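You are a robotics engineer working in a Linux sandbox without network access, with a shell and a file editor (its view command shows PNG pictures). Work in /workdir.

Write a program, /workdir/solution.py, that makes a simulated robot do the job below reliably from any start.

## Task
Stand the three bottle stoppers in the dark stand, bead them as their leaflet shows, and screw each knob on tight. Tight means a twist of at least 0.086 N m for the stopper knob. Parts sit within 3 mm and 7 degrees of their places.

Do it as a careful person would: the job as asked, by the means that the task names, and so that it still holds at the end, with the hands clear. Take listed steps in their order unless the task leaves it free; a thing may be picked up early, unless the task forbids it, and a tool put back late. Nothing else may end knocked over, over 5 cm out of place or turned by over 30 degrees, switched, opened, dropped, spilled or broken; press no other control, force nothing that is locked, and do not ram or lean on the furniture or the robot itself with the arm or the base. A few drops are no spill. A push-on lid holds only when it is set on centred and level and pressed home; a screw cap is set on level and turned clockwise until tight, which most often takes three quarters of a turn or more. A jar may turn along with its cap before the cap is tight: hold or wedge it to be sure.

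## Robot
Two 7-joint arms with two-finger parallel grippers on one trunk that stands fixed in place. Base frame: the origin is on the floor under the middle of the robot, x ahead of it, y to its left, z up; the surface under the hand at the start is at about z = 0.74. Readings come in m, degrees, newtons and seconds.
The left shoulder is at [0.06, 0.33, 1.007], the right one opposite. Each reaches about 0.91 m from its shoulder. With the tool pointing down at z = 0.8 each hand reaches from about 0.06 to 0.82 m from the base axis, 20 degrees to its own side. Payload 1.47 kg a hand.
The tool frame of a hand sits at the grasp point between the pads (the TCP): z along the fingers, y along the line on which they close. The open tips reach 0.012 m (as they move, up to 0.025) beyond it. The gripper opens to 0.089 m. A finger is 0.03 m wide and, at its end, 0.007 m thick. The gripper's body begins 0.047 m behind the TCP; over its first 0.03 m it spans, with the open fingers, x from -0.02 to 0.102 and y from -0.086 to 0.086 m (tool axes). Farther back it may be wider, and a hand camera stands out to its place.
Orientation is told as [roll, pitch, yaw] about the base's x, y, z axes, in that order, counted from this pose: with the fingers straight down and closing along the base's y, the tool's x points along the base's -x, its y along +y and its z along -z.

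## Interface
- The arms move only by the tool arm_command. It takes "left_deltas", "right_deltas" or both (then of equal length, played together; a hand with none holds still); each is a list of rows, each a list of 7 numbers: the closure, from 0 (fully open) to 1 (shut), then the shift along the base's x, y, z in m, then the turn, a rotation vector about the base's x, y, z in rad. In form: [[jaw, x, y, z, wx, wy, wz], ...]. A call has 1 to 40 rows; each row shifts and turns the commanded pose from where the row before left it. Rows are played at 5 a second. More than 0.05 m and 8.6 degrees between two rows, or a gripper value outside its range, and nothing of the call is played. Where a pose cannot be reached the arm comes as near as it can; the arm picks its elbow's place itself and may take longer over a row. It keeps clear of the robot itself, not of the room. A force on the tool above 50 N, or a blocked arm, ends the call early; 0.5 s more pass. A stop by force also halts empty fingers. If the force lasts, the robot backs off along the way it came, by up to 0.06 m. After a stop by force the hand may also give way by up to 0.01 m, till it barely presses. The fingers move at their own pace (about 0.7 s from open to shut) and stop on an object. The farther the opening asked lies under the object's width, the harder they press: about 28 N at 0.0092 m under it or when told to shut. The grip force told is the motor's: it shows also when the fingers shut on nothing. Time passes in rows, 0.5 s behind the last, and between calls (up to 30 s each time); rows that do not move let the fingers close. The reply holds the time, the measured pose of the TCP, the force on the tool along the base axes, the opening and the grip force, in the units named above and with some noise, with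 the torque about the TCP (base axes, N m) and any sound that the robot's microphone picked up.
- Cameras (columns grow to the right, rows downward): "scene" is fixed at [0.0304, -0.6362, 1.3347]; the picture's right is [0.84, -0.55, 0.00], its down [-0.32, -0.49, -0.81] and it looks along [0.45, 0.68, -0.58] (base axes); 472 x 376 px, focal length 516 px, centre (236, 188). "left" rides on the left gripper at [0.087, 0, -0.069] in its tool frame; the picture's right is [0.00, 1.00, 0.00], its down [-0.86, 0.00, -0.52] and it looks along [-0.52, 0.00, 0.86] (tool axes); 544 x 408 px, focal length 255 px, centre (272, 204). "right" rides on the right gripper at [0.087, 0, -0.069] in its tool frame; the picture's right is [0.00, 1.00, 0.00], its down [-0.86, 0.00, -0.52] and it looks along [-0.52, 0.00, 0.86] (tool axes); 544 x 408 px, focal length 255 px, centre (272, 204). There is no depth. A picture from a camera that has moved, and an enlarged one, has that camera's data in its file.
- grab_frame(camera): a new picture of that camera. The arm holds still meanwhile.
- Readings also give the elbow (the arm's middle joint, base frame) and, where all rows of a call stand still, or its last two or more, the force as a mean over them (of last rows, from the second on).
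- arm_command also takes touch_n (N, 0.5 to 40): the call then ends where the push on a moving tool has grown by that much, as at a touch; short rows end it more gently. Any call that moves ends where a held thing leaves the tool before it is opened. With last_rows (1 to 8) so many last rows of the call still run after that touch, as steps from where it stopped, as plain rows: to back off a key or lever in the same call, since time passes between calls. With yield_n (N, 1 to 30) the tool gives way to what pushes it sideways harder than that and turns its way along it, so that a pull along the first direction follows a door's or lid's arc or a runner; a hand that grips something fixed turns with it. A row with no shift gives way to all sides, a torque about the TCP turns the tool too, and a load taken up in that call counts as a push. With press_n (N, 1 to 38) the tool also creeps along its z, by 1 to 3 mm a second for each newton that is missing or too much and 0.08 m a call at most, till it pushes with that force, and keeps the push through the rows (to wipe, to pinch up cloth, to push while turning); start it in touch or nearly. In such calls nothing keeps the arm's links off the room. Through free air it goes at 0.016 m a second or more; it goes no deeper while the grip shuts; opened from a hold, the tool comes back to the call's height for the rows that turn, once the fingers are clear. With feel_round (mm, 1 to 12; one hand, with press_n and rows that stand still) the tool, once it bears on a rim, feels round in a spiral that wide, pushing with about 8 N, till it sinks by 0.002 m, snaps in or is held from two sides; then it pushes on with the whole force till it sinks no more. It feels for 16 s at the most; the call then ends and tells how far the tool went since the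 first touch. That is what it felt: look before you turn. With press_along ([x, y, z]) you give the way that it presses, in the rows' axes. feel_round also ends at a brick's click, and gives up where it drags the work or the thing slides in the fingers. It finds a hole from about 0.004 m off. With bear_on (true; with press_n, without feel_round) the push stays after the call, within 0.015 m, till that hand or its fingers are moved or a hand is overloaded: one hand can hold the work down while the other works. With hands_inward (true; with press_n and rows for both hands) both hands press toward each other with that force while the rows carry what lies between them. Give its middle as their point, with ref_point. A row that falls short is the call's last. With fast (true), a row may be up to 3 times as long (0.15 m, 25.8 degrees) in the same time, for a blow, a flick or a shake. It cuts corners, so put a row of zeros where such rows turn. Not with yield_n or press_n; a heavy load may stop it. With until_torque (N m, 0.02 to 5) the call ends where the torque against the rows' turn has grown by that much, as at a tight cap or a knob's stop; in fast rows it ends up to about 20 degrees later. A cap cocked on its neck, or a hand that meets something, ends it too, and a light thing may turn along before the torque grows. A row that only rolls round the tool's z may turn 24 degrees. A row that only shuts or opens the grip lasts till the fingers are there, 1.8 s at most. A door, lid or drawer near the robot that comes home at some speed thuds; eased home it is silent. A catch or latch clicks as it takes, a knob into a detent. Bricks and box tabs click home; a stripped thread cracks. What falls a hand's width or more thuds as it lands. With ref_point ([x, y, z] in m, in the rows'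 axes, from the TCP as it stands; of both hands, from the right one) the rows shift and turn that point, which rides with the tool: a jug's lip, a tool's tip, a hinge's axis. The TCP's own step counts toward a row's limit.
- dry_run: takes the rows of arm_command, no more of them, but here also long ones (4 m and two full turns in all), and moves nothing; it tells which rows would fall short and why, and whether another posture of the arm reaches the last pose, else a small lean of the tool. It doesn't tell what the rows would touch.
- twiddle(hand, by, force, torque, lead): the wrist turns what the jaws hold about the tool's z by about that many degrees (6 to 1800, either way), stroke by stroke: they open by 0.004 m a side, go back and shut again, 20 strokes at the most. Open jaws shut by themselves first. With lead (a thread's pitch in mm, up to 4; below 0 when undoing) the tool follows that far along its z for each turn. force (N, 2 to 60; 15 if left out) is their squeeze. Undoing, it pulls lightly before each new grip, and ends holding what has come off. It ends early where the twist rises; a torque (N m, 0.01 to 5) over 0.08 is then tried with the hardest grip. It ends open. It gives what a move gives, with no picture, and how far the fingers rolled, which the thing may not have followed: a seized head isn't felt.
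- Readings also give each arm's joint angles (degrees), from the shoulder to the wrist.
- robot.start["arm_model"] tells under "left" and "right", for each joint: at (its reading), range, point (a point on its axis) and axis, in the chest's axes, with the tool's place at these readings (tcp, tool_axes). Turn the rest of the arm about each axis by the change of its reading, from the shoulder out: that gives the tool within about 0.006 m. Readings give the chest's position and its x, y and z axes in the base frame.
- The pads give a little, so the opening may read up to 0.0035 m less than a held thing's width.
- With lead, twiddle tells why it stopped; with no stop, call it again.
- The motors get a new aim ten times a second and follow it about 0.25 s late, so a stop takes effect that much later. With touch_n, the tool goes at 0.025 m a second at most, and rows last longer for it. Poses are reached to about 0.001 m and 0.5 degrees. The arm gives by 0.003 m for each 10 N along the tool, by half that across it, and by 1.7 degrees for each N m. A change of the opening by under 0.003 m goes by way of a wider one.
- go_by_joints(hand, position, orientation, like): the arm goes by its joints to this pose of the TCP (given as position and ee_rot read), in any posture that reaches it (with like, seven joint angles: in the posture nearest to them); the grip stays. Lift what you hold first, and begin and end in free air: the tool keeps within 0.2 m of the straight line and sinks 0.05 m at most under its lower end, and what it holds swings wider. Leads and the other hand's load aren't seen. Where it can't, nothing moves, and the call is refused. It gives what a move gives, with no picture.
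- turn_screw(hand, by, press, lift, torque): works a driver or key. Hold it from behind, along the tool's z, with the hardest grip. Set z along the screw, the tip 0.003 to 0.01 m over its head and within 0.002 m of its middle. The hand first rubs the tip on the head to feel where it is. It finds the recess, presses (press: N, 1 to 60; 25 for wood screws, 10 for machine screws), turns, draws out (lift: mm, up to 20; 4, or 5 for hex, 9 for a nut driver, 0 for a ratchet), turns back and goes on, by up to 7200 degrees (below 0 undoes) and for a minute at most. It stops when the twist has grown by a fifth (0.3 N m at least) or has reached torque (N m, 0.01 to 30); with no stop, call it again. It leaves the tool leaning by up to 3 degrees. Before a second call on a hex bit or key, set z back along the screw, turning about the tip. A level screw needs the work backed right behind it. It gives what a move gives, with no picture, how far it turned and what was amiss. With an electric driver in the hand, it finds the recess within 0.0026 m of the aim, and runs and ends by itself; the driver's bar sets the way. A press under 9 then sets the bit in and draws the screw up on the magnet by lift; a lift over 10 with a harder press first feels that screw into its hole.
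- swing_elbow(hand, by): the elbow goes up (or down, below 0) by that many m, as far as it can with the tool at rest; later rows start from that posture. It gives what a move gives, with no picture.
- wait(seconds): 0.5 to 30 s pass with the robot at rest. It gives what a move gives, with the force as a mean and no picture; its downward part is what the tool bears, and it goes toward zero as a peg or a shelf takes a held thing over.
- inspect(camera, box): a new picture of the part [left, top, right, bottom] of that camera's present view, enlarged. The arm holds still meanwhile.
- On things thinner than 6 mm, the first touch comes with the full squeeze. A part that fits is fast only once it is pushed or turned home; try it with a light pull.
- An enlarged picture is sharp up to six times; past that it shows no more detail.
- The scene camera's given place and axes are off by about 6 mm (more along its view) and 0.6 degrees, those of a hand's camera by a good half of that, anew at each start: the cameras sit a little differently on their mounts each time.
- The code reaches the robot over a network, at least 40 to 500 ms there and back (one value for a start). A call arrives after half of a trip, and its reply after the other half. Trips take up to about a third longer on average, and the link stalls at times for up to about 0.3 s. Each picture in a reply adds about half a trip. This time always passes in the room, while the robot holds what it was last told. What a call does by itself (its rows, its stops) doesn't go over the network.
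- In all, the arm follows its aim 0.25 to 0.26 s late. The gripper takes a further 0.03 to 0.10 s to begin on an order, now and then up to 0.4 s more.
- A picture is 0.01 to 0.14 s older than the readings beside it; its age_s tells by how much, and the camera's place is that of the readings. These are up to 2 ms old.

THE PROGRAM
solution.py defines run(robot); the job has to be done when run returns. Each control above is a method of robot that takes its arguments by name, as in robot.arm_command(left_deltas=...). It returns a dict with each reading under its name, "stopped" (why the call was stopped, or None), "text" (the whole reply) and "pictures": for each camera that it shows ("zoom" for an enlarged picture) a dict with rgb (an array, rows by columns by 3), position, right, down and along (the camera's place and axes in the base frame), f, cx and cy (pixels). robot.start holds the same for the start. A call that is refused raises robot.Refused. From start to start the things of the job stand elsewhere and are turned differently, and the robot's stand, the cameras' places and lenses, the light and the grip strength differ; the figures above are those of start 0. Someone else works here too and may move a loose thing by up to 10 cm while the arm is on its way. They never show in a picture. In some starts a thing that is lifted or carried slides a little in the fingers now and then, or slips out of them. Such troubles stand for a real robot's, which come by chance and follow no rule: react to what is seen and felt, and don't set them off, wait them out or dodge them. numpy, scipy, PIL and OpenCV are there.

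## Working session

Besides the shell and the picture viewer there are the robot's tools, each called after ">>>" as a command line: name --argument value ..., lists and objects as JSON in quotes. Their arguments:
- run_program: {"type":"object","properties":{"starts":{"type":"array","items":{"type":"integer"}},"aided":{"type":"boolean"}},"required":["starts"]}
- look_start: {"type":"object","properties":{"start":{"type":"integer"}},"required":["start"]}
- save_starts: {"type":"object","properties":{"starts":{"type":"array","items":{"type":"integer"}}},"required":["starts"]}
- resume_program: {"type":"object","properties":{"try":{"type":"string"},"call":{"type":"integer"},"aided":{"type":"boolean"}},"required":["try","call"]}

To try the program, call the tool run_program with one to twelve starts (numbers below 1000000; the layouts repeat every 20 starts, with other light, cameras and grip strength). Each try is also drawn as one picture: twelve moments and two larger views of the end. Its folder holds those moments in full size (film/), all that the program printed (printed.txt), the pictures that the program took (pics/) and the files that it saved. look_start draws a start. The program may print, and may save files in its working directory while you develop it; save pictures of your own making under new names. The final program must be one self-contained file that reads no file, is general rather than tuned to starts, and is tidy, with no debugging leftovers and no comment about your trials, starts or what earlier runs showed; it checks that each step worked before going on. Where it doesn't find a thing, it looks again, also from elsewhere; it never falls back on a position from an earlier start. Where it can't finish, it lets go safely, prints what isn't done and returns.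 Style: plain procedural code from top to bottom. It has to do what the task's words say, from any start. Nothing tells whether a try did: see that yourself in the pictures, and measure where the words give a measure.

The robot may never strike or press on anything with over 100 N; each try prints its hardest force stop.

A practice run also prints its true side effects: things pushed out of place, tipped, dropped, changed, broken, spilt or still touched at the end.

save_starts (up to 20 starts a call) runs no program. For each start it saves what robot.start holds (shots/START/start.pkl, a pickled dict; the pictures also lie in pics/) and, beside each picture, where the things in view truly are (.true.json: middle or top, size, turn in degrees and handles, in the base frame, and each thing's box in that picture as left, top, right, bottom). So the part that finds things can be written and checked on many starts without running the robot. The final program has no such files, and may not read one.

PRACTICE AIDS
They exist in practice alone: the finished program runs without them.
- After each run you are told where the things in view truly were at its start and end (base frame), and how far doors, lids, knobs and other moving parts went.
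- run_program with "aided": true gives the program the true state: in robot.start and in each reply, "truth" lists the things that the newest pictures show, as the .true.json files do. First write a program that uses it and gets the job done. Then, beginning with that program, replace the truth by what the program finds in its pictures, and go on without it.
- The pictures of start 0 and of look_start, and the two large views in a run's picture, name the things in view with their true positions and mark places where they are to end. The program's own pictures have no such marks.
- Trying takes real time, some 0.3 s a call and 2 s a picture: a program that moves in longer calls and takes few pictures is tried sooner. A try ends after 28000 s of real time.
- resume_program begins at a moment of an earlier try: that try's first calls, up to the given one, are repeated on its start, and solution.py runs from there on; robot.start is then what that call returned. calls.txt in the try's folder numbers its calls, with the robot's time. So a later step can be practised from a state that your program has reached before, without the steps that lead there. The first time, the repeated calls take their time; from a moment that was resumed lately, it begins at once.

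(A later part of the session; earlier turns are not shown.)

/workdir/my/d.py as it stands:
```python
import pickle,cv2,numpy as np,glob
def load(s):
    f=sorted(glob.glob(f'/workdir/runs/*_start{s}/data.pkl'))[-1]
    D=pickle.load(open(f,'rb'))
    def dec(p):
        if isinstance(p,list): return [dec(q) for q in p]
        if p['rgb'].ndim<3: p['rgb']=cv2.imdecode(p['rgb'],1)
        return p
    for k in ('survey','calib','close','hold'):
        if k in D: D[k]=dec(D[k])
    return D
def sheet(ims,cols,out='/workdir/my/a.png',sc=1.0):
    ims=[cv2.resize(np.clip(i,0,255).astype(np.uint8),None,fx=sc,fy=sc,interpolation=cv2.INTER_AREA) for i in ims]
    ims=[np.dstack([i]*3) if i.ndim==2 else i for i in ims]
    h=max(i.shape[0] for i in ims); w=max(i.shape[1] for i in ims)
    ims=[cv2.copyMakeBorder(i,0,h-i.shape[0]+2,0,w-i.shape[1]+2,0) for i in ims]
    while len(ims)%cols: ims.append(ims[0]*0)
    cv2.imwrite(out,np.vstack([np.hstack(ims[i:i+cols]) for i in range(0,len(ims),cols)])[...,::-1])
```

```bash
cd /workdir && cat src/60_pick.py src/70_job.py my/dev.py
```

```text
# ---------------------------------------------------------------- picking up and setting down

PITCHES = np.arange(-30, 71, 10)


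def pad_below(frames, points):
    """How far the lowest corner of the fingers is below these points of the tool."""
    return np.abs(frames[..., 2, 0]) * PAD + frames[..., 2, 0] * points[..., 0] - frames[..., 2, 2] * (TIP_REACH - points[..., 2])


def righting(part, pitches, points, in_hand):
    """For grips on a part: the pitch at which to set it down again, as upright as can be, and a cost for that."""
    later = np.arange(-35, 71, 5)
    frames = axes(0, later)
    then = apply(frames, in_hand[:, None])
    left = lean(part.kind, then)
    drop = np.maximum(pad_below(frames, points[:, None]) + 0.001 - extent(SHAPE[part.kind], -then[..., 2]), 0)
    halfway = (lean(part.kind, part.axis) > 120) & (left < 115)
    cost = np.select([left < 12, halfway], [10 + 0.3 * left, 22], 35 + 0.1 * np.abs(later - pitches[:, None]))
    cost += np.where(drop < 0.007, 1000 * drop, np.inf)
    return later[cost.argmin(1)], cost.min(1)


def grips(hand, part, stopper):
    """The ways in which a hand might grip a part that is meant for this stopper, as arrays, with their costs."""
    shape, upright = SHAPE[part.kind], lean(part.kind, part.axis) < 7
    pitch, aside, deep = combinations(PITCHES[:7] if upright else PITCHES, np.array([0, 4, -4, 8, -8, 11, -11]) / 1000,
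                                      (0.0015, 0.003, 0.005, 0.007))
    point = np.c_[aside, 0 * aside, TIP_REACH - deep]
    direct = upright & ((part.kind != "knob") | ((pitch == 0) & (aside == 0))) & serves(hand, part.kind, stopper)
    map_room(part)
    found = []
    for yaw, gap in itertools.product(bearing(part.axis) + np.arange(0, 360, 10 if upright else 30), (0.005, 0.0025)):
        frames = axes(yaw, pitch)
        across = heading(yaw + 90) @ part.axis
        width = extent(shape, across) + extent(shape, -across)
        place = part.centre - apply(frames, point)
        later, after = righting(part, pitch, point, part.axis @ frames)
        cost = crowding(clearance(hand_balls(width, width + 2 * gap), place, frames), 0.007) + np.where(direct, 0, after)
        cost += 0.012 / deep + 250 * np.abs(aside) + 0.15 * np.abs(pitch) * upright + 0.02 / gap + 12 * abs(across) * (1 - abs(across))
        found.append(np.broadcast_arrays(cost, yaw, pitch, later, width, gap, direct) + (place, point))
    names = ("cost", "yaw", "pitch", "later", "width", "gap", "direct", "place", "point")
    return Record(**dict(zip(names, map(np.concatenate, zip(*found)))))


def best_hand(part, stopper):
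    costs = {}
    for hand in HANDS:
        ways = grips(hand, part, stopper)
        costs[hand] = (ways.cost + strain(hand, ways.place, ways.yaw, ways.pitch)).min() + 2 * W.arm[hand].parked
        costs[hand] += 10 * np.linalg.norm(part.centre - W.shoulder[hand]) + W.failures * W.random.uniform()
    return min(HANDS, key=costs.get)


def grip(hand, thing, width, point, spot, lift):
    """From this far above: check the thing's place, grip it with a point of the tool at this spot of it, and lift it."""
    arm = W.arm[hand]
    picture = snap_at(hand, thing.centre, 0.025)
    thing.centre = locate(thing.kind, SHAPE[thing.kind], picture, thing.centre, thing.axis, [0.004, 0.004, 0])
    target = thing.centre + spot
    settle(hand, target + lift * UP, point)
    shift(hand, -(lift - 0.003) * UP, 0.005, touch_n=4) or settle(hand, target, point, touch_n=4)
    place, frame = tool(hand)
    wide = opening(hand)
    if np.linalg.norm(place + frame @ point - target) < 0.0025:
        set_fingers(hand, 0)
        if abs(opening(hand) - width) < 0.0022:
            place, frame = tool(hand)
            arm.held = Record(thing=thing, width=width, centre=(thing.centre - place) @ frame * [1, 0, 1], axis=thing.axis @ frame)
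            thing.in_hand = True
        else:
            set_fingers(hand, wide)
    shift(hand, lift * UP, 0.01)
    if arm.held is None:
        raise Trouble("the fingers did not get hold of it")


def let_go(hand, lift):
    """Open the fingers a little and draw them up."""
    held = W.arm[hand].held
    set_fingers(hand, held.width + 0.01)
    held.thing.in_hand = False
    shift(hand, lift * UP, 0.01)


def set_down(hand, pitch):
    """Set the held part on a free spot of the mat, with the hand at this pitch, so that it is easy to grip next."""
    held = W.arm[hand].held
    part, shape, then = held.thing, SHAPE[held.thing.kind], axes(0, pitch) @ held.axis
    map_room()
    spots = map_places(TABLE + max(extent(shape, -then[2]), pad_below(axes(0, pitch), held.centre) + 0.0012))[::15, ::15].reshape(-1, 3)
    inside = np.abs((spots - W.mat.centre) @ heading(W.mat.yaw + np.array([0, 90])).T) < np.array([W.mat.length, W.mat.width]) / 2 - 0.03
    spots = spots[inside.all(1) & (room_at(spots * [1, 1, 0] + (TABLE + 0.002) * UP) > 0.024)]
    index, yaws = combinations(range(len(spots)), range(0, 360, 15))
    spots, frames = spots[index.astype(int)], axes(yaws, pitch)
    places = spots - frames @ held.centre
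    balls = hand_balls(held.width, held.width + 0.01)
    cost = crowding(clearance(balls, places, frames), 0.02) + 20 * np.linalg.norm(spots - W.stand.centre, axis=1)
    lying = lean(part.kind, then) > 20
    next_yaws, next_pitch = (bearing(frames @ held.axis), 70) if lying else (yaws, 0)
    next_frames = axes(next_yaws, next_pitch)
    next_places = spots * [1, 1, 0] + (TABLE + 0.01) * UP - next_frames @ [-0.008 * lying, 0, TIP_REACH - 0.003]
    cost += np.minimum(crowding(clearance(balls, next_places, next_frames), 0.015) + strain(hand, next_places, next_yaws, next_pitch), 30)

    best = go_to_best(hand, cost, places, yaws, pitch, -0.03 * UP)
    settle(hand, spots[best] + 0.03 * UP, held.centre)
    shift(hand, -0.022 * UP, 0.005, touch_n=3) or shift(hand, -0.009 * UP, 0.001, touch_n=2)
    part.centre, part.axis = spots[best], UP
    let_go(hand, 0.035)


def fetch(kind, stopper):
    """Get an upright part of this kind into a hand that can put it on the stopper, and return that hand."""
    alike = ("white", "knob") if kind in ("white", "knob") else (kind,)
    parts = sorted((part for part in W.parts if part.kind in alike), key=lambda part: -part.score - 0.15 * (part.kind == kind))
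    for part in parts:
        for _ in range(5):
            hand = best_hand(part, stopper)
            park(OTHER[hand])
            examine(hand, part)
            if part.kind != kind:
                break
            if best_hand(part, stopper) != hand:
                park(hand)
                hand = OTHER[hand]
                examine(hand, part)
            ways = grips(hand, part, stopper)
            set_fingers(hand, (ways.width + 2 * ways.gap)[ways.cost.argmin()])
            best = go_to_best(hand, ways.cost, ways.place, ways.yaw, ways.pitch, -0.032 * UP)
            set_fingers(hand, (ways.width + 2 * ways.gap)[best])
            grip(hand, part, ways.width[best], ways.point[best], 0, 0.032)
            if ways.direct[best]:
                return hand
            set_down(hand, ways.later[best])
    raise Trouble("none was found")


# ---------------------------------------------------------------- the steps of the job

def stand_stopper(stopper):
    """Take a stopper out of the holder by its rod and stand it in its hole of the stand."""
    home, spot, point = seat(W.stand, stopper.number), 0.031 * UP, np.array([0, 0, 0.015])
    yaws, pitches = combinations(range(0, 360, 10), (0, 10, 20))
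    frames = axes(yaws, pitches)
    places = stopper.centre + spot - frames @ point
    costs = {hand: 0.2 * pitches + strain(hand, places + 0.085 * UP, yaws, pitches) for hand in HANDS}
    hand = min(HANDS, key=lambda hand: costs[hand].min() + 2 * W.arm[hand].parked + W.failures * W.random.uniform()
               + 10 * max(np.linalg.norm(place - W.shoulder[hand]) for place in (home, stopper.centre)))
    park(OTHER[hand])
    map_room(stopper)
    picture = look(hand, stopper.centre + 0.02 * UP, 0.045, 30)
    stopper.centre = locate("stopper", SHAPE["stopper"], picture, stopper.centre, UP, [0.009, 0.009, 0])
    places = stopper.centre + spot - frames @ point
    set_fingers(hand, 0.02)
    go_to_best(hand, costs[hand] + crowding(clearance(hand_balls(0, 0.02), places, frames), 0.015), places, yaws, pitches, -0.055 * UP)
    grip(hand, stopper, 0.0038, point, spot, 0.055)
    shift(hand, 0.025 * UP, 0.01)

    arm, held = W.arm[hand], W.arm[hand].held
    yaws = np.arange(0, 360, 10)
    frames = axes(yaws, arm.pitch)
    places = home - frames @ held.centre
    go_to_best(hand, crowding(clearance(hand_balls(0, 0.02), places, frames), 0.015), places, yaws, arm.pitch, -0.075 * UP)
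    picture = snap_at(hand, home + 0.02 * UP, 0.045)
    home = locate("hole", HOLE, picture, home - (HEAD_TOP - STAND.top + 0.0008) * UP, UP, [0.005, 0.005, 0]) * [1, 1, 0] + HEAD_TOP * UP
    refit_held(hand, picture)
    settle(hand, home + 0.016 * UP - 0.022 * UP, held.centre - 0.059 * held.axis)
    shift(hand, -0.045 * UP, 0.005, touch_n=5) or shift(hand, -0.014 * UP, 0.0015, touch_n=4)
    stopper.centre = home
    let_go(hand, 0.055)

    picture = look(hand, home + 0.02 * UP, 0.045, 30)
    stopper.centre = locate("stopper", SHAPE["stopper"], picture, home, UP, [0.005, 0.005, 0])
    stopper.placed = True


def refit_held(hand, picture):
    """See whether the held thing has slid or swung between the pads."""
    held = W.arm[hand].held
    place, frame = tool(hand)
    shape = CONE_AND_HEAD if held.thing.kind == "stopper" else SHAPE[held.thing.kind]
    seen = fit(shape, [picture], place + frame @ held.centre, [frame @ held.axis], [0.0005, 0.001, 0.005], [0, 2, 0], axes(W.arm[hand].yaw))
    if seen.score > SURE[held.thing.kind] / 2:
        held.centre, held.axis = (seen.centre - place) @ frame, seen.axis @ frame


def over_rod(hand, stopper, wish=None):
    """Bring the held part above a stopper's rod."""
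    arm, held = W.arm[hand], W.arm[hand].held
    map_room(stopper)
    yaws = np.arange(0, 360, 10)
    frames = axes(yaws, arm.pitch)
    places = stopper.centre * [1, 1, 0] + release_height(held.thing.kind, stopper) * UP - frames @ held.centre
    cost = crowding(clearance(hand_balls(held.width, held.width + 0.01), places, frames), 0.015)
    cost += 3 * np.abs(heading(yaws) @ heading(W.stand.yaw)) ** 8
    if wish is not None:
        cost += 0.1 * np.abs(wrist_yaw(hand, places, yaws) - wish)
    hover = ROD_TIP + 0.018 + SHAPE[held.thing.kind].height / 2
    go_to_best(hand, cost, places, yaws, arm.pitch, (release_height(held.thing.kind, stopper) - hover) * UP)


def release_height(kind, stopper):
    """The height of a part's middle when the hand has led it down the rod."""
    return max(stack_top(stopper) + SHAPE[kind].height / 2 + 0.002, ROD_TIP - 0.028)


def find_tip(hand, stopper, depth):
    """Lower the held part until the rod's tip is this deep in its hole, feeling about if it does not go in at once."""
    arm, held = W.arm[hand], W.arm[hand].held
    half = SHAPE[held.thing.kind].height / 2
    for ahead, across in ((0, 0), (1.3, 0), (-1.3, 0), (0, 1.3), (0, -1.3), (2.6, 0), (-2.6, 0)):
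        picture = snap_at(hand, stopper.centre * [1, 1, 0] + (ROD_TIP - 0.012) * UP, 0.038)
        refit_held(hand, picture)
        stopper.centre = locate("stopper", rod_end(stopper), picture, stopper.centre, UP, [0.005, 0.005, 0])
        mouth = held.centre - half * held.axis
        nudge = (ahead * heading(arm.yaw) + across * heading(arm.yaw + 90)) / 1000
        settle(hand, stopper.centre * [1, 1, 0] + (ROD_TIP + 0.005) * UP + nudge, mouth)
        shift(hand, -0.012 * UP, 0.001, touch_n=3)
        place, frame = tool(hand)
        sunk = ROD_TIP - (place + frame @ mouth)[2]
        if sunk > depth:
            return
        shift(hand, (0.018 + sunk) * UP, 0.01)
    raise Trouble("it does not go onto the rod")


def check_on_rod(hand, kind, stopper, height):
    """Make sure by a look that a part is on the stopper, with its middle at this height."""
    centre = stopper.centre * [1, 1, 0] + height * UP
    locate(kind, SHAPE[kind], look(hand, centre, 0.03, 45), centre, UP, [0.002, 0.002, 0])


def thread_bead(stopper, kind):
    """Put the next bead on a stopper."""
    hand = fetch(kind, stopper)
    held = W.arm[hand].held
    over_rod(hand, stopper)
    find_tip(hand, stopper, 0.005)
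    place, frame = tool(hand)
    shift(hand, min(release_height(kind, stopper) - (place + frame @ held.centre)[2], 0) * UP, 0.004, touch_n=4)
    W.parts.remove(held.thing)
    let_go(hand, CRUISE - tool(hand)[0][2])
    check_on_rod(hand, kind, stopper, stack_top(stopper) + SHAPE[kind].height / 2)
    stopper.beads.append(kind)


def head_holds(hand, stopper):
    """Poses in which a hand grips a stopper's head from the side, below the beads, and their costs."""
    map_room(stopper)
    yaws, pitches = combinations(range(0, 360, 10), (-55, -60))
    frames = axes(yaws, pitches)
    wide_bead = max(SHAPE[kind].radius for kind in PATTERNS[stopper.number]) > SHAPE["stopper"].radius
    corners_at = stopper.centre * [1, 1, 0] + (STAND.top + 0.0012) * UP - heading(yaws) * (0.0095 if wide_bead else 0.004)
    places = corners_at - frames @ [PAD, 0, TIP_REACH]
    balls = hand_balls(0.024, 0.04)
    clear = np.minimum(clearance(balls, places, frames), clearance(balls, places - 0.04 * frames[..., 2], frames))
    own_side = 4 * (1 - heading(yaws) @ heading(bearing(stopper.centre - W.shoulder[hand]) - SIDE[hand] * 25))
    return crowding(clear, 0.015) + own_side + 0.2 * np.abs(pitches + 55), places, yaws, pitches


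def serves(hand, kind, stopper):
    """Whether this hand can put such a part on the stopper; for a knob, the other hand must hold the stopper."""
    if stretch(hand, stopper.centre * [1, 1, 0] + CRUISE * UP, axes(0)) > 0.63:
        return False
    if kind != "knob":
        return True
    cost, *poses = head_holds(OTHER[hand], stopper)
    return bool(np.isfinite(cost + strain(OTHER[hand], *poses)).any())


def hold_head(hand, stopper):
    """Grip a stopper by its head, so that it cannot turn."""
    arm = W.arm[hand]
    set_fingers(hand, 0.04)
    cost, places, yaws, pitches = head_holds(hand, stopper)
    best = go_to_best(hand, cost, places, yaws, pitches, 0.04 * axes(yaws, pitches)[..., 2])
    picture = snap_at(hand, stopper.centre, 0.035)
    target, along = places[best], arm.axes[:, 2]
    settle(hand, target - 0.04 * along + 0.003 * UP, np.zeros(3))
    shift(hand, 0.04 * along, 0.005, touch_n=3)
    settle(hand, target + 0.003 * UP, np.zeros(3), touch_n=3)
    shift(hand, -0.007 * UP, 0.0007, touch_n=1.5)
    for _ in range(4):
        set_fingers(hand, 0)
        spare = opening(hand) - 2 * SHAPE["stopper"].radius
        if -0.0018 < spare < 0.0007:
            return
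        set_fingers(hand, 0.04)
        shift(hand, -np.sign(spare) * 0.0018 * heading(arm.yaw))
    raise Trouble("the other hand does not get hold of the head")


def release_head(hand):
    arm = W.arm[hand]
    set_fingers(hand, 0.04)
    shift(hand, 0.004 * UP - 0.045 * arm.axes[:, 2], 0.01)


def roll(hand, to_yaw, step, **options):
    """Turn the hand about its own axis. Returns why it was stopped, or None."""
    arm = W.arm[hand]
    count = max(1, int(np.ceil(abs(to_yaw - arm.yaw) / step)))
    turn = -arm.axes[:, 2] * np.radians(to_yaw - arm.yaw) / count
    return play(hand, [[arm.jaw, 0, 0, 0, *turn.tolist()]] * count, **options)


def screw_knob(stopper):
    """Screw a knob onto a stopper with one hand while the other holds the stopper."""
    hand = fetch("knob", stopper)
    arm, held = W.arm[hand], W.arm[hand].held
    first, last = wrist_middle(hand, stopper.centre) + np.array([135, -135])
    map_room()
    waiting = stopper.centre * [1, 1, 0] + [-0.03, SIDE[hand] * 0.2, CRUISE]
    yaws = np.arange(0, 360, 10)
    places = np.tile(waiting, (len(yaws), 1))
    go_to_best(hand, crowding(clearance(present_balls(hand), places, axes(yaws)), 0.02) + 0.02 * np.abs(wrist_yaw(hand, places, yaws) - first), places, yaws, 0)
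    hold_head(OTHER[hand], stopper)
    over_rod(hand, stopper, first)
    find_tip(hand, stopper, 0.0018)

    axis = tool(hand)[0] + tool(hand)[1] @ held.centre
    rest = arm.place + arm.axes @ held.centre
    turned_by = arm.yaw - last
    poses = [(rest - axes(yaw) @ held.centre, yaw, 0) for yaw in np.linspace(arm.yaw, last, 36)[1:]]
    play(hand, rows_to(hand, poses, 0.04, 8.4)[::2], until_torque=0.1)
    caught = shift(hand, 0.004 * UP, 0.0007, touch_n=3)
    if not caught:
        raise Trouble("the thread did not catch")
    W.parts.remove(held.thing)
    stopper.capped = True

    tight = 0
    for _ in range(16):
        set_fingers(hand, held.width + 0.008)
        if arm.yaw < last + 90:
            roll(hand, first, 23)
            go(hand, (arm.place, arm.yaw, 0))
        settle(hand, axis - 0.0007 * min(turned_by, 2100) / 360 * UP, held.centre * UP)
        set_fingers(hand, 0)
        before = arm.yaw
        stopped = roll(hand, last, 4, until_torque=0.14) if tight else roll(hand, last, 23, until_torque=0.07)
        turned_by += before - arm.yaw
        tight = tight + 1 if stopped else 0
        if tight >= 3 and before - arm.yaw < 12:
            break
    else:
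        raise Trouble("the knob does not get tight")
    set_fingers(hand, held.width + 0.01)
    shift(hand, 0.035 * UP, 0.01)
    release_head(OTHER[hand])
    map_room()
    park(hand)
    park(OTHER[hand])


def prepare():
    """Find everything and calibrate both hand cameras."""
    pictures = overviews()
    for hand in HANDS:
        measure_cast(hand, [picture for picture in pictures if picture.hand == hand])
    survey(pictures)
    for hand in HANDS:
        calibrate(hand, pictures)
    survey(pictures)


def clear_hands():
    """Put down what a hand holds and park both."""
    for hand in sorted(HANDS, key=lambda hand: W.arm[hand].pitch < -45):
        arm = W.arm[hand]
        if arm.held and arm.held.thing.kind != "stopper":
            set_down(hand, arm.pitch)
        elif arm.pitch < -45:
            release_head(hand)
        elif not arm.parked:
            set_fingers(hand, min(opening(hand) + 0.01, FULL_OPENING))
        park(hand)
    for thing in W.parts + W.stoppers:
        thing.in_hand = False


def attempt(name, step, *arguments):
    """Do a step; after a failure, look at everything anew and try again."""
    for W.failures in range(4):
        try:
            if W.failures:
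                clear_hands()
                survey(overviews())
            return step(*arguments)
        except Trouble as trouble:
            print(f"{name}: {trouble}")
    raise Trouble(name)


def run(robot):
    W.robot, W.now, W.random = robot, dict(robot.start), np.random.default_rng(0)
    W.arm = {hand: Record(jaw=0, yaw=0, held=None) for hand in HANDS}
    W.shoulder = {hand: np.add(robot.start["arm_model"][hand]["point"][0], robot.start["chest position"]) for hand in HANDS}
    W.view = {hand: Record(size=np.array(shot["rgb"].shape[1::-1]), f=shot["f"]) for hand, shot in robot.start["pictures"].items()}
    W.mount, W.cast = {hand: np.zeros(6) for hand in HANDS}, {}
    W.stand, W.parts = None, []
    W.stoppers = [Record(kind="stopper", number=number, centre=None, axis=UP, beads=[], placed=False, capped=False, in_hand=False)
                  for number in range(3)]
    steps = [("finding the things", prepare)]
    steps += [(f"standing stopper {stopper.number + 1}", stand_stopper, stopper) for stopper in W.stoppers]
    steps += [(f"{PATTERNS[stopper.number][level]} bead on stopper {stopper.number + 1}", thread_bead, stopper, PATTERNS[stopper.number][level])
              for level in range(4) for stopper in W.stoppers if level < len(PATTERNS[stopper.number])]
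    steps += [(f"knob on stopper {stopper.number + 1}", screw_knob, stopper) for stopper in W.stoppers]
    for hand in reversed(HANDS):
        take_rest_posture(hand)
    for done, step in enumerate(steps):
        try:
            attempt(*step)
        except Trouble:
            print("Not done:", ", ".join(name for name, *_ in steps[done:]))
            break
    clear_hands()


# ---- development wrapper (never part of the final program)
import pickle, time as _time, traceback as _tb
np.set_printoptions(precision=1, suppress=True, linewidth=200)
_LOG = open('log.txt', 'w'); _FITS = []; _PICS = []; _TRUTH = {}
def L(*a):
    print('%6.1f' % W.now.get('time', 0), *a, file=_LOG, flush=True)
_snap, _fit, _run, _attempt, _play, _best, _survey, _calibrate = snap, fit, run, attempt, play, go_to_best, survey, calibrate
def snap(hand, box):
    p = _snap(hand, box); p.n = len(_PICS)
    _PICS.append(dict(hand=hand, jpg=cv2.imencode('.png', p.rgb.astype(np.uint8))[1], at=p.at, axes=p.axes, f=p.f, middle=p.middle, tool=tool(hand), who=sys._getframe(2).f_code.co_name + '/' + sys._getframe(3).f_code.co_name, truth=W.robot.last.get('truth'), time=W.now['time']))
    return p
import sys
def _name(shape):
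    return next((k for k, v in {**SHAPE, 'hole': HOLE, 'whole': CONE_AND_HEAD}.items() if v is shape), 'rod')
def fit(shape, pictures, centre, ways, slack, tilt=0.0, frame=np.eye(3)):
    r = _fit(shape, pictures, centre, ways, slack, tilt, frame)
    who = sys._getframe(1).f_code.co_name
    if who == 'locate': who = sys._getframe(2).f_code.co_name
    _FITS.append(dict(who=who, name=_name(shape), shape=dict(vars(shape)), pics=[p.n for p in pictures], centre0=np.array(centre), axis0=np.array(ways[0]), slack=slack, tilt=tilt, frame=frame, centre=r.centre.copy(), axis=r.axis.copy(), score=r.score, mount=dict(W.mount)))
    if who != 'calibrate' and len(ways) not in (13, 25):
        tr = [np.array(t['centre']) + (_name(shape) in ('stopper', 'rod', 'whole')) * -0.001 * UP for t in _PICS[pictures[-1].n]['truth'] or [] if 'dark' not in t['name']]
        e = min((r.centre - t for t in tr), key=np.linalg.norm, default=None)
        L('  fit#%d' % (len(_FITS) - 1), who, _name(shape), 'p%d' % pictures[-1].n, '%.2f' % r.score, 'moved', (r.centre - centre) * 1000, 'lean %d' % lean('knob', r.axis), *(['err', e * 1000] if e is not None and np.linalg.norm(e) < 0.015 else []))
    return r
def play(hand, rows, **options):
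    r = _play(hand, rows, **options)
    if r: L('  stop', sys._getframe(2).f_code.co_name, options, r[:60], 'z %.4f' % tool(hand)[0][2], 'F', W.now[hand + '_force'])
    return r
def go_to_best(hand, cost, places, yaws, pitches, approach=np.zeros(3)):
    b = _best(hand, cost, places, yaws, pitches, approach); a = W.arm[hand]; who = sys._getframe(1).f_code.co_name
    if who != 'look' or cost[b] > 8: L('  at', who, hand, np.round(a.place * 1000), 'yaw %d pitch %d cost %.1f' % (a.yaw, round(a.pitch), cost[b]), 'off', (tool(hand)[0] - a.place) * 1000, 'J', np.round(W.now[hand + '_joint angles']).astype(int))
    return b
def survey(pictures):
    _survey(pictures); L('survey stand', W.stand.centre[:2] * 1000, round(W.stand.yaw), 'holder', W.holder.centre[:2] * 1000, ' '.join('%s%.2f(%d,%d)' % (p.kind[:2], p.score, *(p.centre[:2] * 1000)) for p in W.parts))
def calibrate(hand, pictures):
    _calibrate(hand, pictures); L('calib', hand, W.mount[hand] * 1000, W.stand.centre * 1000, round(W.stand.yaw, 1))
def attempt(name, step, *a):
    if STOP_AT and name.startswith(STOP_AT): raise KeyboardInterrupt
    L('==', name)
    def logged(*a):
        try: return step(*a)
        except Trouble as t:
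            L('!! ', name, t, [f.name for f in _tb.extract_tb(t.__traceback__)][2:]); raise
    return _attempt(name, logged, *a)
class _Robot:
    def __init__(s, r): s.r = r; s.start = r.start; s.Refused = r.Refused; s.last = {}; s.n = 0
    def __getattr__(s, k):
        def call(**kw):
            s.last = r = getattr(s.r, k)(**kw); s.n += 1
            for line in r['text'].split('\n'):
                if any(w in line for w in ('thud', 'crack', 'click', 'heard', 'sound')): L('  SOUND', line[:100])
            return r
        return call
STOP_AT = None
def run(robot):
    t0 = _time.time()
    try: _run(_Robot(robot))
    except KeyboardInterrupt: pass
    except Exception:
        print(_tb.format_exc()[-900:])
    print('time', W.now['time'], 'calls', W.robot.n, 'real %d' % (_time.time() - t0))
    pickle.dump(dict(pics=_PICS, fits=_FITS, cast=W.cast, mount=W.mount), open('dev.pkl', 'wb'))
```

```bash
cd /workdir && cat my/w.py my/f.py my/q1.py my/s3.py my/kin.py; ls runs/020* runs/019*; free -m; nproc
```

```text
import glob,sys,time
exec(''.join(open(f).read() for f in sorted(glob.glob('/workdir/src/*.py'))))
from d import load,sheet
np.set_printoptions(precision=2,suppress=True,linewidth=200)
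def P(p):
    if isinstance(p,list): return [P(q) for q in p]
    return Record(hand=p['hand'],rgb=p['rgb'].astype(np.float32),at=np.array(p['position']),axes=np.array([p['right'],p['down'],p['along']]).T,f=p['f'],middle=np.array([p['cx'],p['cy']])-0.5,edges=None,thing=p.get('thing'),tool=p['tool'])
def get(s):
    D=load(s); W.mount={h:np.zeros(6) for h in HANDS}; W.cast={}
    R=Record(truth=D['truth'],**{k:P(D[k]) for k in ('survey','calib','close','hold') if k in D})
    for h in HANDS: measure_cast(h,[p for p in R.survey if p.hand==h])
    return R
def draw(pic,shape,pose,crop=None,im=None,col=(255,0,255)):
    im=pic.rgb.copy() if im is None else im
    for u,v in project(pic,outline(shape,pose.centre,pose.axis,eye(pic)[0])[0]): cv2.circle(im,(int(round(u)),int(round(v))),1,col,-1)
    if crop:
        u,v=project(pic,pose.centre); im=cv2.getRectSubPix(im,(crop,crop),(float(u),float(v)))
    return im
def getc(s):
    D=get(s); m=np.load(f'/workdir/my/mount{s}.npy'); D.mount={h:m[i,:6] for i,h in enumerate(HANDS)}; D.cast=dict(W.cast); W.mount=D.mount; return D
def kind(t): return 'knob' if 'knob' in t['name'] else 'stopper' if 'bottle' in t['name'] else t['name'].split()[0]

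def mosaic(ps,z):
    a=sum(sample(p.rgb,project(p,map_places(z))) for p in ps); n=sum(sample(p.rgb*0+1,project(p,map_places(z))) for p in ps); return a/np.maximum(n,0.5)
# f.py run out-size fit numbers or who-names : draw fits
from w import *
import pickle
def loadrun(run):
    R=pickle.load(open(glob.glob(f'/workdir/runs/{run}*/dev.pkl')[0],'rb')); W.cast=R['cast']; W.mount=R['mount']; return R
def pic(R,n):
    p=R['pics'][n]
    if 'rec' not in p: p['rec']=Record(hand=p['hand'],rgb=cv2.imdecode(p['jpg'],1).astype(np.float32),at=p['at'],axes=p['axes'],f=p['f'],middle=p['middle'],edges=None,n=n,tool=p['tool'],truth=p['truth'])
    return p['rec']
if __name__=='__main__':
    R=loadrun(sys.argv[1]); size=int(sys.argv[2]); ims={}
    for i,f in enumerate(R['fits']):
        if str(i) in sys.argv[3:] or f['who'] in sys.argv[3:]:
            W.mount=f['mount']
            for n in f['pics']:
                p=pic(R,n); im=ims.setdefault(n,[p.rgb.copy(),project(p,f['centre'])])[0]
                draw(p,Record(**f['shape']),Record(centre=f['centre'],axis=f['axis']),im=im)
    out=[]
    for n,(im,uv) in ims.items():
        im=cv2.resize(im,(size*4//3,size),interpolation=cv2.INTER_AREA); cv2.putText(im,'p%d'%n,(3,14),0,0.5,(255,255,0),1); out.append(im)
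    sheet(out,max(1,1650//(size*4//3)))
from w import *
def sphere(count):
    z=1-2*(np.arange(count)+0.5)/count
    return np.array([np.sqrt(1-h*h)*heading(137.508*k)+h*UP for k,h in enumerate(z)])
def tilt_of(a): return np.degrees(np.arccos(np.clip(a[2],-1,1)))
def rest_pose(kind,pictures,near):
    shape=SHAPE[kind]; half=1 if kind=='knob' else 2
    upright=fit(shape,pictures,near,[UP],0.007,1)
    rough=fit(shape,pictures,near,[UP,*sphere(24)[:24//half]],0.007,8)
    tilted=fit(shape,pictures,rough.centre,sphere(160)[:160//half],0.002,6)
    return upright,tilted
rng=np.random.default_rng(0)
for s in map(int,sys.argv[1:]):
    D=getc(s); out=[]; t0=time.time()
    for pair in D.close:
        t=pair[0].thing; k=kind(t); c=np.array(t['centre']); near=np.array([*(c[:2]+rng.uniform(-.003,.003,2)),t['foot_top_z'][0]+0.009])
        u,ti=rest_pose(k,pair,near)
        o='%s%s u%.2f t%.2f@%d e%.1f'%(k[:2],'/%d'%t['tilt'] if t['tilt'] else '',u.score,ti.score,tilt_of(ti.axis),1000*np.linalg.norm((ti if t['tilt'] else u).centre-c))
        if k in('white','knob'):
            u2,t2=rest_pose('white' if k=='knob' else 'knob',pair,near); o+=' [other %.2f %.2f]'%(u2.score,t2.score)
        out.append(o)
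    print(s,'%.0fs'%(time.time()-t0),' | '.join(out))
from w import *
def find_block(image, block):
    small = cv2.resize(np.nan_to_num(image).astype(np.float32), None, fx=0.5, fy=0.5, interpolation=cv2.INTER_AREA)
    offsets = np.dstack([*(np.indices((111, 111)) - 55) * 0.002, np.zeros((111, 111))])
    best = None
    for yaw in range(0, 180, 2):
        outside = np.maximum(np.abs(offsets @ heading(yaw)) - block.length / 2, np.abs(offsets @ heading(yaw + 90)) - block.width / 2)
        inner, outer = (outside < 0)&(outside>-0.014), (outside > 0) & (outside < 0.012)
        response = cv2.filter2D(small, -1, np.float32(inner / inner.sum() - outer / outer.sum()))
        if best is None or response.max() > best[0]:
            best=(response.max(),yaw,MAP_CORNER+np.array(np.unravel_index(response.argmax(),response.shape))*0.002+0.0005)
    return best
ims=[]
for s in (43,48,49,57,47,42,20,21,23):
    D=get(s); st=[t for t in D.truth if 'stand' in t['name']][0]; t0=time.time()
    v=from_above(D.survey,STAND.top,['stand'])['stand']; b=find_block(v,STAND); f=find_stand(D.survey)
    print(s,'%.2f'%b[0],round(wrap(2*(b[1]-st['yaw']))/2,1),(b[2]-st['centre'][:2])*1000,'holes',(f.centre-st['centre'])[:2]*1000,'%.1f'%(time.time()-t0)); ims.append(np.nan_to_num(v)[100:600,250:750]*255)
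sheet(ims,5,sc=0.5)
import numpy as np, pickle
from scipy.spatial.transform import Rotation as Rot
from scipy.optimize import least_squares
M=pickle.load(open('/workdir/shots/0/start.pkl','rb'))['arm_model']
R0=np.diag([-1.,1,-1])
def ori(yaw=0,pitch=0,roll=0):
    return Rot.from_euler('z',yaw,degrees=True).as_matrix()@Rot.from_euler('xy',[roll,pitch],degrees=True).as_matrix()@R0
def fk(h,q):
    m=M[h]; R=np.eye(3); t=np.array([0,0,1.007]); pts=[]
    for i in range(7):
        p=np.array(m['point'][i]); pts.append(R@p+t)
        Ri=Rot.from_rotvec(np.array(m['axis'][i])*np.radians(q[i]-m['at'][i])).as_matrix()
        t=t+R@(p-Ri@p); R=R@Ri
    return R@m['tcp']+t, R@np.array(m['tool_axes']).T, np.array(pts)
def ik(h,p,R,q0,w=1e-4):
    rg=np.array(M[h]['range'])
    def f(q):
        a,B,_=fk(h,q); return np.r_[a-p,0.3*Rot.from_matrix(B@R.T).as_rotvec(),w*np.radians(q-q0)*10]
    s=least_squares(f,np.clip(q0,rg[:,0]+6,rg[:,1]-6),bounds=(rg[:,0]+5,rg[:,1]-5))
    return s.x,np.linalg.norm(s.fun[:6])
if __name__=='__main__':
    np.set_printoptions(precision=3,suppress=True,linewidth=200)
    for h,sg in (('left',1),('right',-1)):
      for P in ([0.38,-0.08],[0.38,0.1],[0.5,-0.08],[0.5,0.14],[0.27,0]):
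        for phi in (0,-30,-90):
            if h=='right' and phi!=-30: continue
            best=[]
            for q0 in ([100,-10,0,60,90,70,-60],[100,-10,0,60,-90,70,60],[100,0,0,60,0,-30,0]):
                q0=np.array(q0,float)
                if h=='right': pass
                q,e=ik(h,np.array([*P,0.81]),ori(sg*phi+180,90),q0)
                best.append((round(e,3),q.round(0),fk(h,q)[2][[3,4]].round(2).tolist()))
            print(h,P,phi*sg); [print('    ',*b) for b in best if b[0]<0.002]
runs/019_start0:
calls.txt
dev.pkl
film
film.png
log.txt
pics
printed.txt
solution.py

runs/020_start100:
log.txt
pics
printed.txt
solution.py

runs/020_start103:
log.txt
pics
printed.txt
solution.py

runs/020_start106:
log.txt
pics
printed.txt
solution.py

runs/020_start108:
calls.txt
dev.pkl
film
film.png
log.txt
pics
printed.txt
solution.py

runs/020_start109:
log.txt
pics
printed.txt
solution.py

runs/020_start117:
calls.txt
dev.pkl
film
film.png
log.txt
pics
printed.txt
solution.py
               total        used        free      shared  buff/cache   available
Mem:            3987         349        3559          13         303        3638
Swap:              0           0           0
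2
```

```bash
cd /workdir && tail -60 runs/019_start0/log.txt | cut -c1-220; tail -40 runs/020_start109/log.txt | cut -c1-220
```

```text
   7.1 == finding the things
  37.8 survey stand [390. -26.] 82 holder [485.  -15.5] wh0.83(441,-266) wh0.72(312,-85) wh0.67(263,83) gr0.65(299,-8) kn0.64(574,-65) bl0.60(333,-271) kn0.58(226,-126) or0.58(551,-180) go0.53(305,131) go0.52(244,40) kn0
  80.4 calib right [-0.5  1.8  1.7  5.5 -4.7  2.3] [391. -24. 792.] 82.1
 107.6 calib left [-0.9 -1.2  3.1 -9.2  4.5  0.9] [391.7 -24.3 792. ] 82.4
 107.6 survey stand [391.7 -24.3] 82 holder [485.  -14.5] wh0.83(441,-263) wh0.77(312,-84) wh0.75(260,83) gr0.73(297,-7) kn0.71(573,-64) kn0.60(225,-125) bl0.60(332,-269) go0.59(303,132) or0.58(551,-178) go0.53(241,40) k
 107.6 == standing stopper 1
 129.9   fit#29 stand_stopper stopper p16 0.22 moved [-1.1  1.3  0. ] lean 0 err [ 1.9 -0.4  0. ]
 134.2   at stand_stopper left [488.  39. 907.] yaw 180 pitch 0 cost 0.0 off [-0.5 -1.1  0.6] J [ 22  13  14 112  -4  56  37]
 134.2   fit#30 grip stopper p17 0.21 moved [-0.6  0.1  0. ] lean 0 err [ 1.3 -0.3  0. ]
 155.2   at stand_stopper left [399.  33. 926.] yaw 180 pitch 0 cost 0.0 off [-1.2  0.4  0.3] J [ 24  -1  17 126   0  56  40]
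 155.2   fit#31 stand_stopper hole p18 0.53 moved [ 0.4 -0.2  0. ] lean 0
 155.2   fit#32 refit_held whole p18 0.03 moved [-0.1  0.1 -1.2] lean 2 err [ 0.3  0.6 -0.9]
 166.5   stop stand_stopper {'touch_n': 4} stopped in row 8 (left hand): the force on the tool changed  z 0.8515 F [-0.3, 0.3, 0.5]
 172.0   fit#33 stand_stopper stopper p19 0.24 moved [0. 0. 0.] lean 0 err [1.9 0.1 0. ]
 172.0 == standing stopper 2
 175.4   fit#34 stand_stopper stopper p20 0.22 moved [-1.4  1.2  0. ] lean 0 err [ 1.6 -0.3  0. ]
 179.3   at stand_stopper left [484. -13. 907.] yaw 179 pitch 0 cost 0.0 off [0.2 0.9 0.1] J [ 25  18  16 105  -6  58  43]
 179.3   fit#35 grip stopper p21 0.19 moved [0.2 0.2 0. ] lean 0 err [ 1.8 -0.1  0. ]
 200.3   at stand_stopper left [392. -24. 927.] yaw 179 pitch 0 cost 0.0 off [-0.4  0.1  0.8] J [ 28   5  19 118  -2  57  49]
 200.3   fit#36 stand_stopper hole p22 0.56 moved [0.3 0.1 0. ] lean 0
 200.3   fit#37 refit_held whole p22 0.03 moved [-0.3  0.3 -0.8] lean 2 err [ 1.2  0.  -1. ]
 211.7   stop stand_stopper {'touch_n': 4} stopped in row 9 (left hand): the force on the tool changed  z 0.8517 F [0.5, 1.2, -0.2]
 217.6   fit#38 stand_stopper stopper p23 0.25 moved [ 0. -0.  0.] lean 0 err [ 1.1 -0.2  0. ]
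 217.6 == standing stopper 3
 220.7   fit#39 stand_stopper stopper p24 0.22 moved [-1.6  1.3  0. ] lean 0 err [ 0.3 -0.1  0. ]
 224.6   at stand_stopper left [479. -65. 907.] yaw 180 pitch 0 cost 0.0 off [ 0.2 -0.3  0.7] J [29 24 17 96 -8 61 48]
 224.6   fit#40 grip stopper p25 0.20 moved [0.3 0.2 0. ] lean 0 err [0.6 0.1 0. ]
 243.3   at stand_stopper left [384. -82. 927.] yaw 180 pitch 0 cost 0.0 off [ 0.1  0.6 -0.3] J [ 33  13  20 108  -5  60  56]
 243.3   fit#41 stand_stopper hole p26 0.55 moved [-0.2  0.1  0. ] lean 0
 243.3   fit#42 refit_held whole p26 0.04 moved [ 0.6 -0.   0.4] lean 2 err [ 1.6 -0.1  0.1]
 254.9   stop stand_stopper {'touch_n': 4} stopped in row 9 (left hand): the force on the tool changed  z 0.8518 F [0.1, -0.2, 0.1]
 260.4   fit#43 stand_stopper stopper p27 0.19 moved [ 0.5 -0.3  0. ] lean 0 err [1.4 0.  0. ]
 260.4 == gold bead on stopper 1
 268.9   fit#45 rest_pose gold p29 0.65 moved [ 0.  0. -0.] lean 1 err [ 0.6  0.4 -0.4]
 279.0   at fetch left [303. 132. 799.] yaw 180 pitch 0 cost 8.0 off [-0.7  0.3  0.3] J [ 26 -11  14 160   5  30  36]
 280.0   fit#46 grip gold p30 0.88 moved [ 0.7 -0.1  0. ] lean 0 err [1.2 0.3 0. ]
 298.8   at over_rod left [400.  33. 912.] yaw 180 pitch 0 cost 0.0 off [ 0.   0.5 -0.1] J [ 27   0  14 126   0  54  41]
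 298.8   fit#47 refit_held gold p31 0.84 moved [-0.8  0.4 -0.8] lean 0 err [ 1.   0.1 -0.9]
 298.8   fit#48 find_tip stopper p31 0.12 moved [0.1 0.3 0. ] lean 0 err [1.9 0.4 0. ]
 315.8   fit#49 check_on_rod gold p32 0.60 moved [ 0.5 -0.1  0. ] lean 0 err [1.4 0.3 0. ]
 315.8 == white bead on stopper 2
 328.8   fit#51 rest_pose white p34 0.85 moved [-0. -0. -0.] lean 0 err [0.3 0.4 0.2]
 328.8   fit#53 rest_pose knob p34 0.42 moved [-0.3  2.4 -0.3] lean 170 err [ 0.3  1.6 -1.4]
 340.9   at fetch right [ 442. -264.  799.] yaw -179 pitch 0 cost 6.4 off [-0.9  0.4  0.3] J [ -4   3  13 146  -1  32  11]
 341.9   fit#54 grip white p35 0.61 moved [-0.2 -0.1  0. ] lean 0 err [0.1 0.3 0. ]
 362.7   at over_rod right [392. -24. 912.] yaw -179 pitch 0 cost 0.0 off [-0.5 -0.2  0.1] J [ 11   0  32 126   0  53  43]
 362.7   fit#55 refit_held white p36 0.54 moved [-0.5 -0.1 -0.4] lean 0 err [ 0.1 -0.5 -0.3]
 362.7   fit#56 find_tip stopper p36 0.13 moved [-1.   0.1  0. ] lean 0 err [ 0.  -0.2  0. ]
 380.0   fit#57 check_on_rod white p37 0.39 moved [-0.4  0.7  0. ] lean 0 err [0.6 0.5 0. ]
 380.0 == green bead on stopper 3
 387.7   fit#59 rest_pose green p39 1.09 moved [0. 0. 0.] lean 1 err [ 0.1  0.4 -0.1]
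 397.8   at fetch right [297.  -6. 798.] yaw -129 pitch 0 cost 6.4 off [-1.  -0.5  1.8] J [ 15   6  38 143  -7  32   9]
 398.8   fit#60 grip green p40 0.71 moved [ 0.1 -0.1  0. ] lean 0 err [0.3 0.3 0. ]
 419.0   at over_rod right [384. -82. 911.] yaw -150 pitch 0 cost 0.1 off [-0.6  1.1  0.9] J [  7  -9  30 135   6  53   3]
 419.0   fit#61 refit_held green p41 0.81 moved [-0.5 -0.4  0.3] lean 0 err [ 0.2 -0.4  0.2]
 419.0   fit#62 find_tip stopper p41 0.11 moved [-1.1 -0.1  0. ] lean 0 err [ 0.2 -0.1  0. ]
 433.8   fit#63 check_on_rod green p42 0.55 moved [0.6 0.6 0. ] lean 0 err [0.8 0.6 0. ]
 833.9   at fetch left [349. -83. 810.] yaw 90 pitch 0 cost 5.7 off [ 0.2 -1.  -1.1] J [ 30  22  26 120 -14  42 -25]
 834.9   fit#109 grip red p80 0.61 moved [0.2 0.1 0. ] lean 0 err [-1.1 -1.3  0. ]
 850.4   at over_rod left [483. -21. 915.] yaw 130 pitch 0 cost 0.1 off [ 0.4 -0.6  0.7] J [ 23  19  19 103  -7  60  -6]
 850.4   fit#110 refit_held red p81 0.32 moved [-2.4  0.1  0.1] lean 0 err [-1.3 -0.7 -0.2]
 850.4   fit#111 find_tip rod p81 0.18 moved [-1.1 -1.1  0. ] lean 0 err [-1.5 -1.3  0. ]
 866.9   fit#112 check_on_rod red p82 0.49 moved [ 0.4 -0.   0. ] lean 0 err [-1.1 -1.3  0. ]
 866.9 == white bead on stopper 1
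 880.6   at look right [381. 323. 920.] yaw -120 pitch 15 cost 22.0 off [ 0.1  3.2 -1.4] J [ 44  50  36  62 -32  61  18]
 887.4   at look right [414. 355. 970.] yaw -270 pitch -30 cost 26.5 off [ 0.8  2.4 -1.3] J [ 48  47  19  61   2  48 148]
 887.4   fit#114 rest_pose white p84 0.80 moved [-0. -0.  0.] lean 0 err [-0.7 -0.6  0.3]
 887.4   fit#116 rest_pose knob p84 0.48 moved [ 0.  -0.1  0.1] lean 167 err [ 0.8 -1.2 -0.3]
 911.5   fit#118 rest_pose white p86 0.85 moved [ 0.  0. -0.] lean 0 err [-1.7 -0.7 -0.7]
 911.5   fit#120 rest_pose knob p86 0.42 moved [-0.8  0.8  0.8] lean 163 err [-1.2  0.5 -0.9]
 923.7   at fetch left [412. 382. 799.] yaw 180 pitch 0 cost 6.4 off [-0.5 -0.7 -0.9] J [  9  -3 -17 152  -2  30  -7]
 924.6   fit#121 grip white p87 0.60 moved [0.1 0.1 0. ] lean 0 err [-1.6 -0.6  0. ]
 942.4   at over_rod left [506.  90. 912.] yaw 180 pitch 0 cost 0.0 off [-0.5  0.1  0.2] J [ 26  10   3 114  -1  56  29]
 942.4   fit#122 refit_held white p88 0.49 moved [-0.2 -1.1 -0.2] lean 1 err [-1.3 -1.6 -0. ]
 942.4   fit#123 find_tip rod p88 0.31 moved [-0.6  0.7  0. ] lean 0 err [-1.2 -1.   0. ]
 957.5   fit#124 check_on_rod white p89 0.53 moved [ 0.4 -0.5  0. ] lean 0 err [-0.8 -1.5  0. ]
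 957.5 == gold bead on stopper 3
 965.1   fit#126 rest_pose gold p91 0.77 moved [ 0.  0. -0.] lean 0 err [-1.1 -1.3 -0.2]
 977.0   at fetch left [337. 167. 808.] yaw 240 pitch 0 cost 8.0 off [-0.8  1.4  2.7] J [ 14 -12  17 158   6  33  86]
 977.9   fit#127 grip gold p92 0.92 moved [-0.1  0.1  0. ] lean 0 err [-1.2 -1.2  0. ]
 998.7   at over_rod left [481. -23. 912.] yaw 199 pitch 0 cost 0.0 off [-1.3 -1.5 -0.5] J [ 22  19  20 103  -7  59  65]
 998.7   fit#128 refit_held gold p93 0.81 moved [-0.2 -0.9 -0.6] lean 0 err [-2.  -1.8 -1.1]
 998.7   fit#129 find_tip rod p93 0.21 moved [0.6 0.  0. ] lean 0 err [-1.  -1.3  0. ]
1014.0   fit#130 check_on_rod gold p94 0.63 moved [-0.5 -0.2  0. ] lean 0 err [-1.5 -1.5  0. ]
1014.0 == knob on stopper 1
1028.9   fit#132 rest_pose white p96 0.23 moved [-0.1 -0.2  0.2] lean 19 err [-2.7 -0.  -0.4]
1028.9   fit#134 rest_pose knob p96 0.44 moved [0.  0.  0.1] lean 3 err [ 0.2 -0.5 -0.2]
1047.0   at fetch right [ 459. -226.  798.] yaw -180 pitch 0 cost 5.7 off [-2.2  0.2 -1.7] J [ -2   7  16 141  -4  32  17]
1048.0   fit#135 grip knob p97 0.37 moved [0.  0.3 0. ] lean 0 err [ 0.2 -0.3  0. ]
1070.0   at screw_knob right [ 476. -109.  920.] yaw -19 pitch 0 cost 0.4 off [0.  0.6 0.6] J [   9    4   19  121   -2   56 -131]
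1076.9   at hold_head left [497. 139. 843.] yaw 279 pitch -55 cost 0.4 off [ 0.6 -0.5 -1.1] J [  6  13  -1 135  81  53  40]
1092.1   stop hold_head {'touch_n': 1.5} stopped in row 10 (left hand): the force on the tool changed z 0.8181 F [-0.4, 0.2, 0.4]
1096.7   at over_rod right [505.  91. 912.] yaw 0 pitch 0 cost 0.2 off [-0.5  0.8  0.6] J [  25   33   25   84  -14   66 -128]
1096.7   fit#136 refit_held knob p99 0.41 moved [ 0.1 -0.8 -0.3] lean 0 err [ 0.4 -1.  -0.7]
1096.7   fit#137 find_tip rod p99 0.43 moved [-1.2 -0.   0. ] lean 0 err [-0.4 -1.   0. ]
1105.0   stop find_tip {'touch_n': 3} stopped in row 12 (right hand): the force on the tool change z 0.8905 F [-0.5, 0.2, 0.4]
1114.9   stop screw_knob {'touch_n': 3} stopped in row 7 (right hand): the force on the tool changed z 0.8917 F [-0.2, 0.2, -1.2]
```

```bash
cd /workdir && tail -25 runs/020_start100/log.txt | cut -c1-220; echo; tail -8 runs/020_start106/log.txt | cut -c1-220; echo;  tail -8 runs/020_start103/log.txt | cut -c1-220; cat runs/020_start100/printed.txt | tail -5; du -sh runs/* | tail -8; df -h /workdir | tail -1; ls runs/020_start100/pics | wc -l
```

```text
 762.4   fit#105 rest_pose white p75 0.76 moved [0. 0. 0.] lean 0 err [-0.8  0.3 -0.7]
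 762.4   fit#107 rest_pose knob p75 0.41 moved [-0.  0. -0.] lean 169 err [-0.1 -0.8 -2.2]
 777.6   at fetch right [311. -85. 799.] yaw -19 pitch 0 cost 6.4 off [ 0.1 -1.1 -0.8] J [  24   -4   21  153    3   30 -119]
 778.6   fit#108 grip white p76 0.65 moved [ 0.3 -0.6  0. ] lean 0 err [-0.4 -0.2  0. ]
 797.9   at over_rod right [396.  34. 913.] yaw -20 pitch 0 cost 0.0 off [-1.3  0.5 -0.6] J [  26    8   22  117   -4   55 -110]
 797.9   fit#109 refit_held white p77 0.27 moved [ 0.7 -0.5 -0.2] lean 0 err [ 0.3 -0.8 -0.8]
 797.9   fit#110 find_tip rod p77 0.38 moved [ 0.4 -1.4  0. ] lean 0 err [-0.7 -0.4  0. ]
 811.2   fit#111 check_on_rod white p78 0.46 moved [-0.3 -0.1  0. ] lean 0 err [-1.1  0.5  0. ]
 811.2 == gold bead on stopper 3
 824.9   fit#113 rest_pose gold p80 0.72 moved [ 0. -0.  0.] lean 0 err [-1.2  1.1  0.5]
 838.9   at fetch left [426. 277. 808.] yaw 199 pitch 0 cost 8.0 off [-1.1 -2.  -1.9] J [  8  -1   0 149   0  33  29]
 839.9   fit#114 grip gold p81 0.85 moved [0.  0.2 0. ] lean 0 err [-1.2  1.3  0. ]
 861.5   at over_rod left [380. -82. 912.] yaw 199 pitch 0 cost 0.0 off [ 1.4 -1.6  0.1] J [ 29  14  25 110  -7  57  77]
 861.5   fit#115 refit_held gold p82 0.81 moved [-1.4  1.4 -0.8] lean 0 err [-1.5  1.4 -0.7]
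 861.5   fit#116 find_tip rod p82 0.24 moved [-0.7  1.2  0. ] lean 0 err [-1.   0.9  0. ]
 877.1   fit#117 check_on_rod gold p83 0.74 moved [ 1.1 -0.2  0. ] lean 0 err [-0.9  0.7  0. ]
 877.1 == knob on stopper 1
 885.1   fit#119 rest_pose white p85 0.19 moved [ 0.   0.  -1.2] lean 66 err [-0.2  2.3  5. ]
 885.1   fit#121 rest_pose knob p85 0.45 moved [-0.  -0.3 -0.4] lean 2 err [-0.6  1.7 -0.3]
 902.0   at fetch left [572. -62. 798.] yaw 239 pitch 0 cost 5.7 off [ 1.1 -1.3 -1. ] J [ 32  46   8  79  -7  56 101]
 903.1   fit#122 grip knob p86 0.35 moved [ 0.1 -0.2  0. ] lean 0 err [-0.6  1.5  0. ]
 920.5   at screw_knob left [366. 233. 920.] yaw 269 pitch 0 cost 0.1 off [ 1.1 -0.5  0.9] J [ 19 -26  -1 150  -1  56 108]
 928.9   at hold_head right [365.  70. 843.] yaw -49 pitch -55 cost 6.3 off [-1.9  0.1  0.9] J [ 48  42  32  94 -59  98 -30]
 944.8   stop hold_head {'touch_n': 1.5} stopped in row 11 (right hand): the force on the tool change z 0.8182 F [-0.3, 0.0, 0.9]
 946.1 !!  knob on stopper 1 no clear pose is in reach ['over_rod', 'go_to_best', 'go_to_best']

 850.8   stop find_tip {'touch_n': 3} stopped in row 10 (right hand): the force on the tool change z 0.8896 F [0.1, 0.1, 0.2]
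 860.1   stop screw_knob {'touch_n': 3} stopped in row 6 (right hand): the force on the tool changed z 0.8904 F [-1.1, -0.5, -2.0]
 950.5   stop screw_knob {'until_torque': 0.07} stopped in row 12 (right hand): the torque grew by the amoun z 0.8856 F [0.3, -0.1, -0.5]
 965.2   stop screw_knob {'until_torque': 0.14} stopped in row 9 (right hand): the torque grew by the amount z 0.8852 F [-0.1, -0.2, -0.3]
 970.4   stop screw_knob {'until_torque': 0.14} stopped in row 3 (right hand): the torque grew by the amount z 0.8856 F [-1.0, -0.5, 0.1]
 986.9 == knob on stopper 2
 994.1   fit#135 rest_pose white p95 0.27 moved [0.  0.  0.2] lean 53 err [ 5.2 -5.6 -7.2]
 994.1   fit#137 rest_pose knob p95 0.45 moved [0.2 0.1 0.4] lean 2 err [0.8 0.6 0.8]

1026.7   at look left [ 383. -165.  920.] yaw 84 pitch -15 cost 12.8 off [ 0.8 -0.1 -0.8] J [ 31  47  50  69 -39  93 -17]
1028.0   fit#127 rest_pose red p121 0.49 moved [ 0.  0. -0.] lean 93 err [ 0.4 -0.1 -0.5]
1050.0   fit#129 rest_pose red p123 0.50 moved [ 0. -0.  0.] lean 92 err [-0.3  0.2 -0.7]
1061.1   fit#131 rest_pose red p125 0.49 moved [-0. -0.  0.] lean 93 err [-0.4  0.3 -0.8]
1074.9   at fetch right [399. -75. 796.] yaw -71 pitch 70 cost 23.9 off [ 0.9  0.7 -1.5] J [-69  87  68 136 -24  38 -93]
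1075.7   fit#132 grip red p126 0.50 moved [ 0.4 -0.5  0. ] lean 93 err [ 0.  -0.3 -0.8]
1082.1   stop grip {'touch_n': 4} stopped in row 7 (right hand): the force on the tool changed z 0.7720 F [-0.9, -0.1, 1.1]
1083.8 !!  red bead on stopper 3 the fingers did not get hold of it ['fetch', 'grip']
knob on stopper 1: no clear pose is in reach
knob on stopper 1: no clear pose is in reach
knob on stopper 1: no clear pose is in reach
knob on stopper 1: no clear pose is in reach
Not done: knob on stopper 1, knob on stopper 2, knob on stopper 3
5.2M	runs/018_start0
26M	runs/019_start0
27M	runs/020_start100
39M	runs/020_start103
29M	runs/020_start106
27M	runs/020_start108
31M	runs/020_start109
33M	runs/020_start117
/dev/vda        252G  2.0G   80G   3% /
182
```

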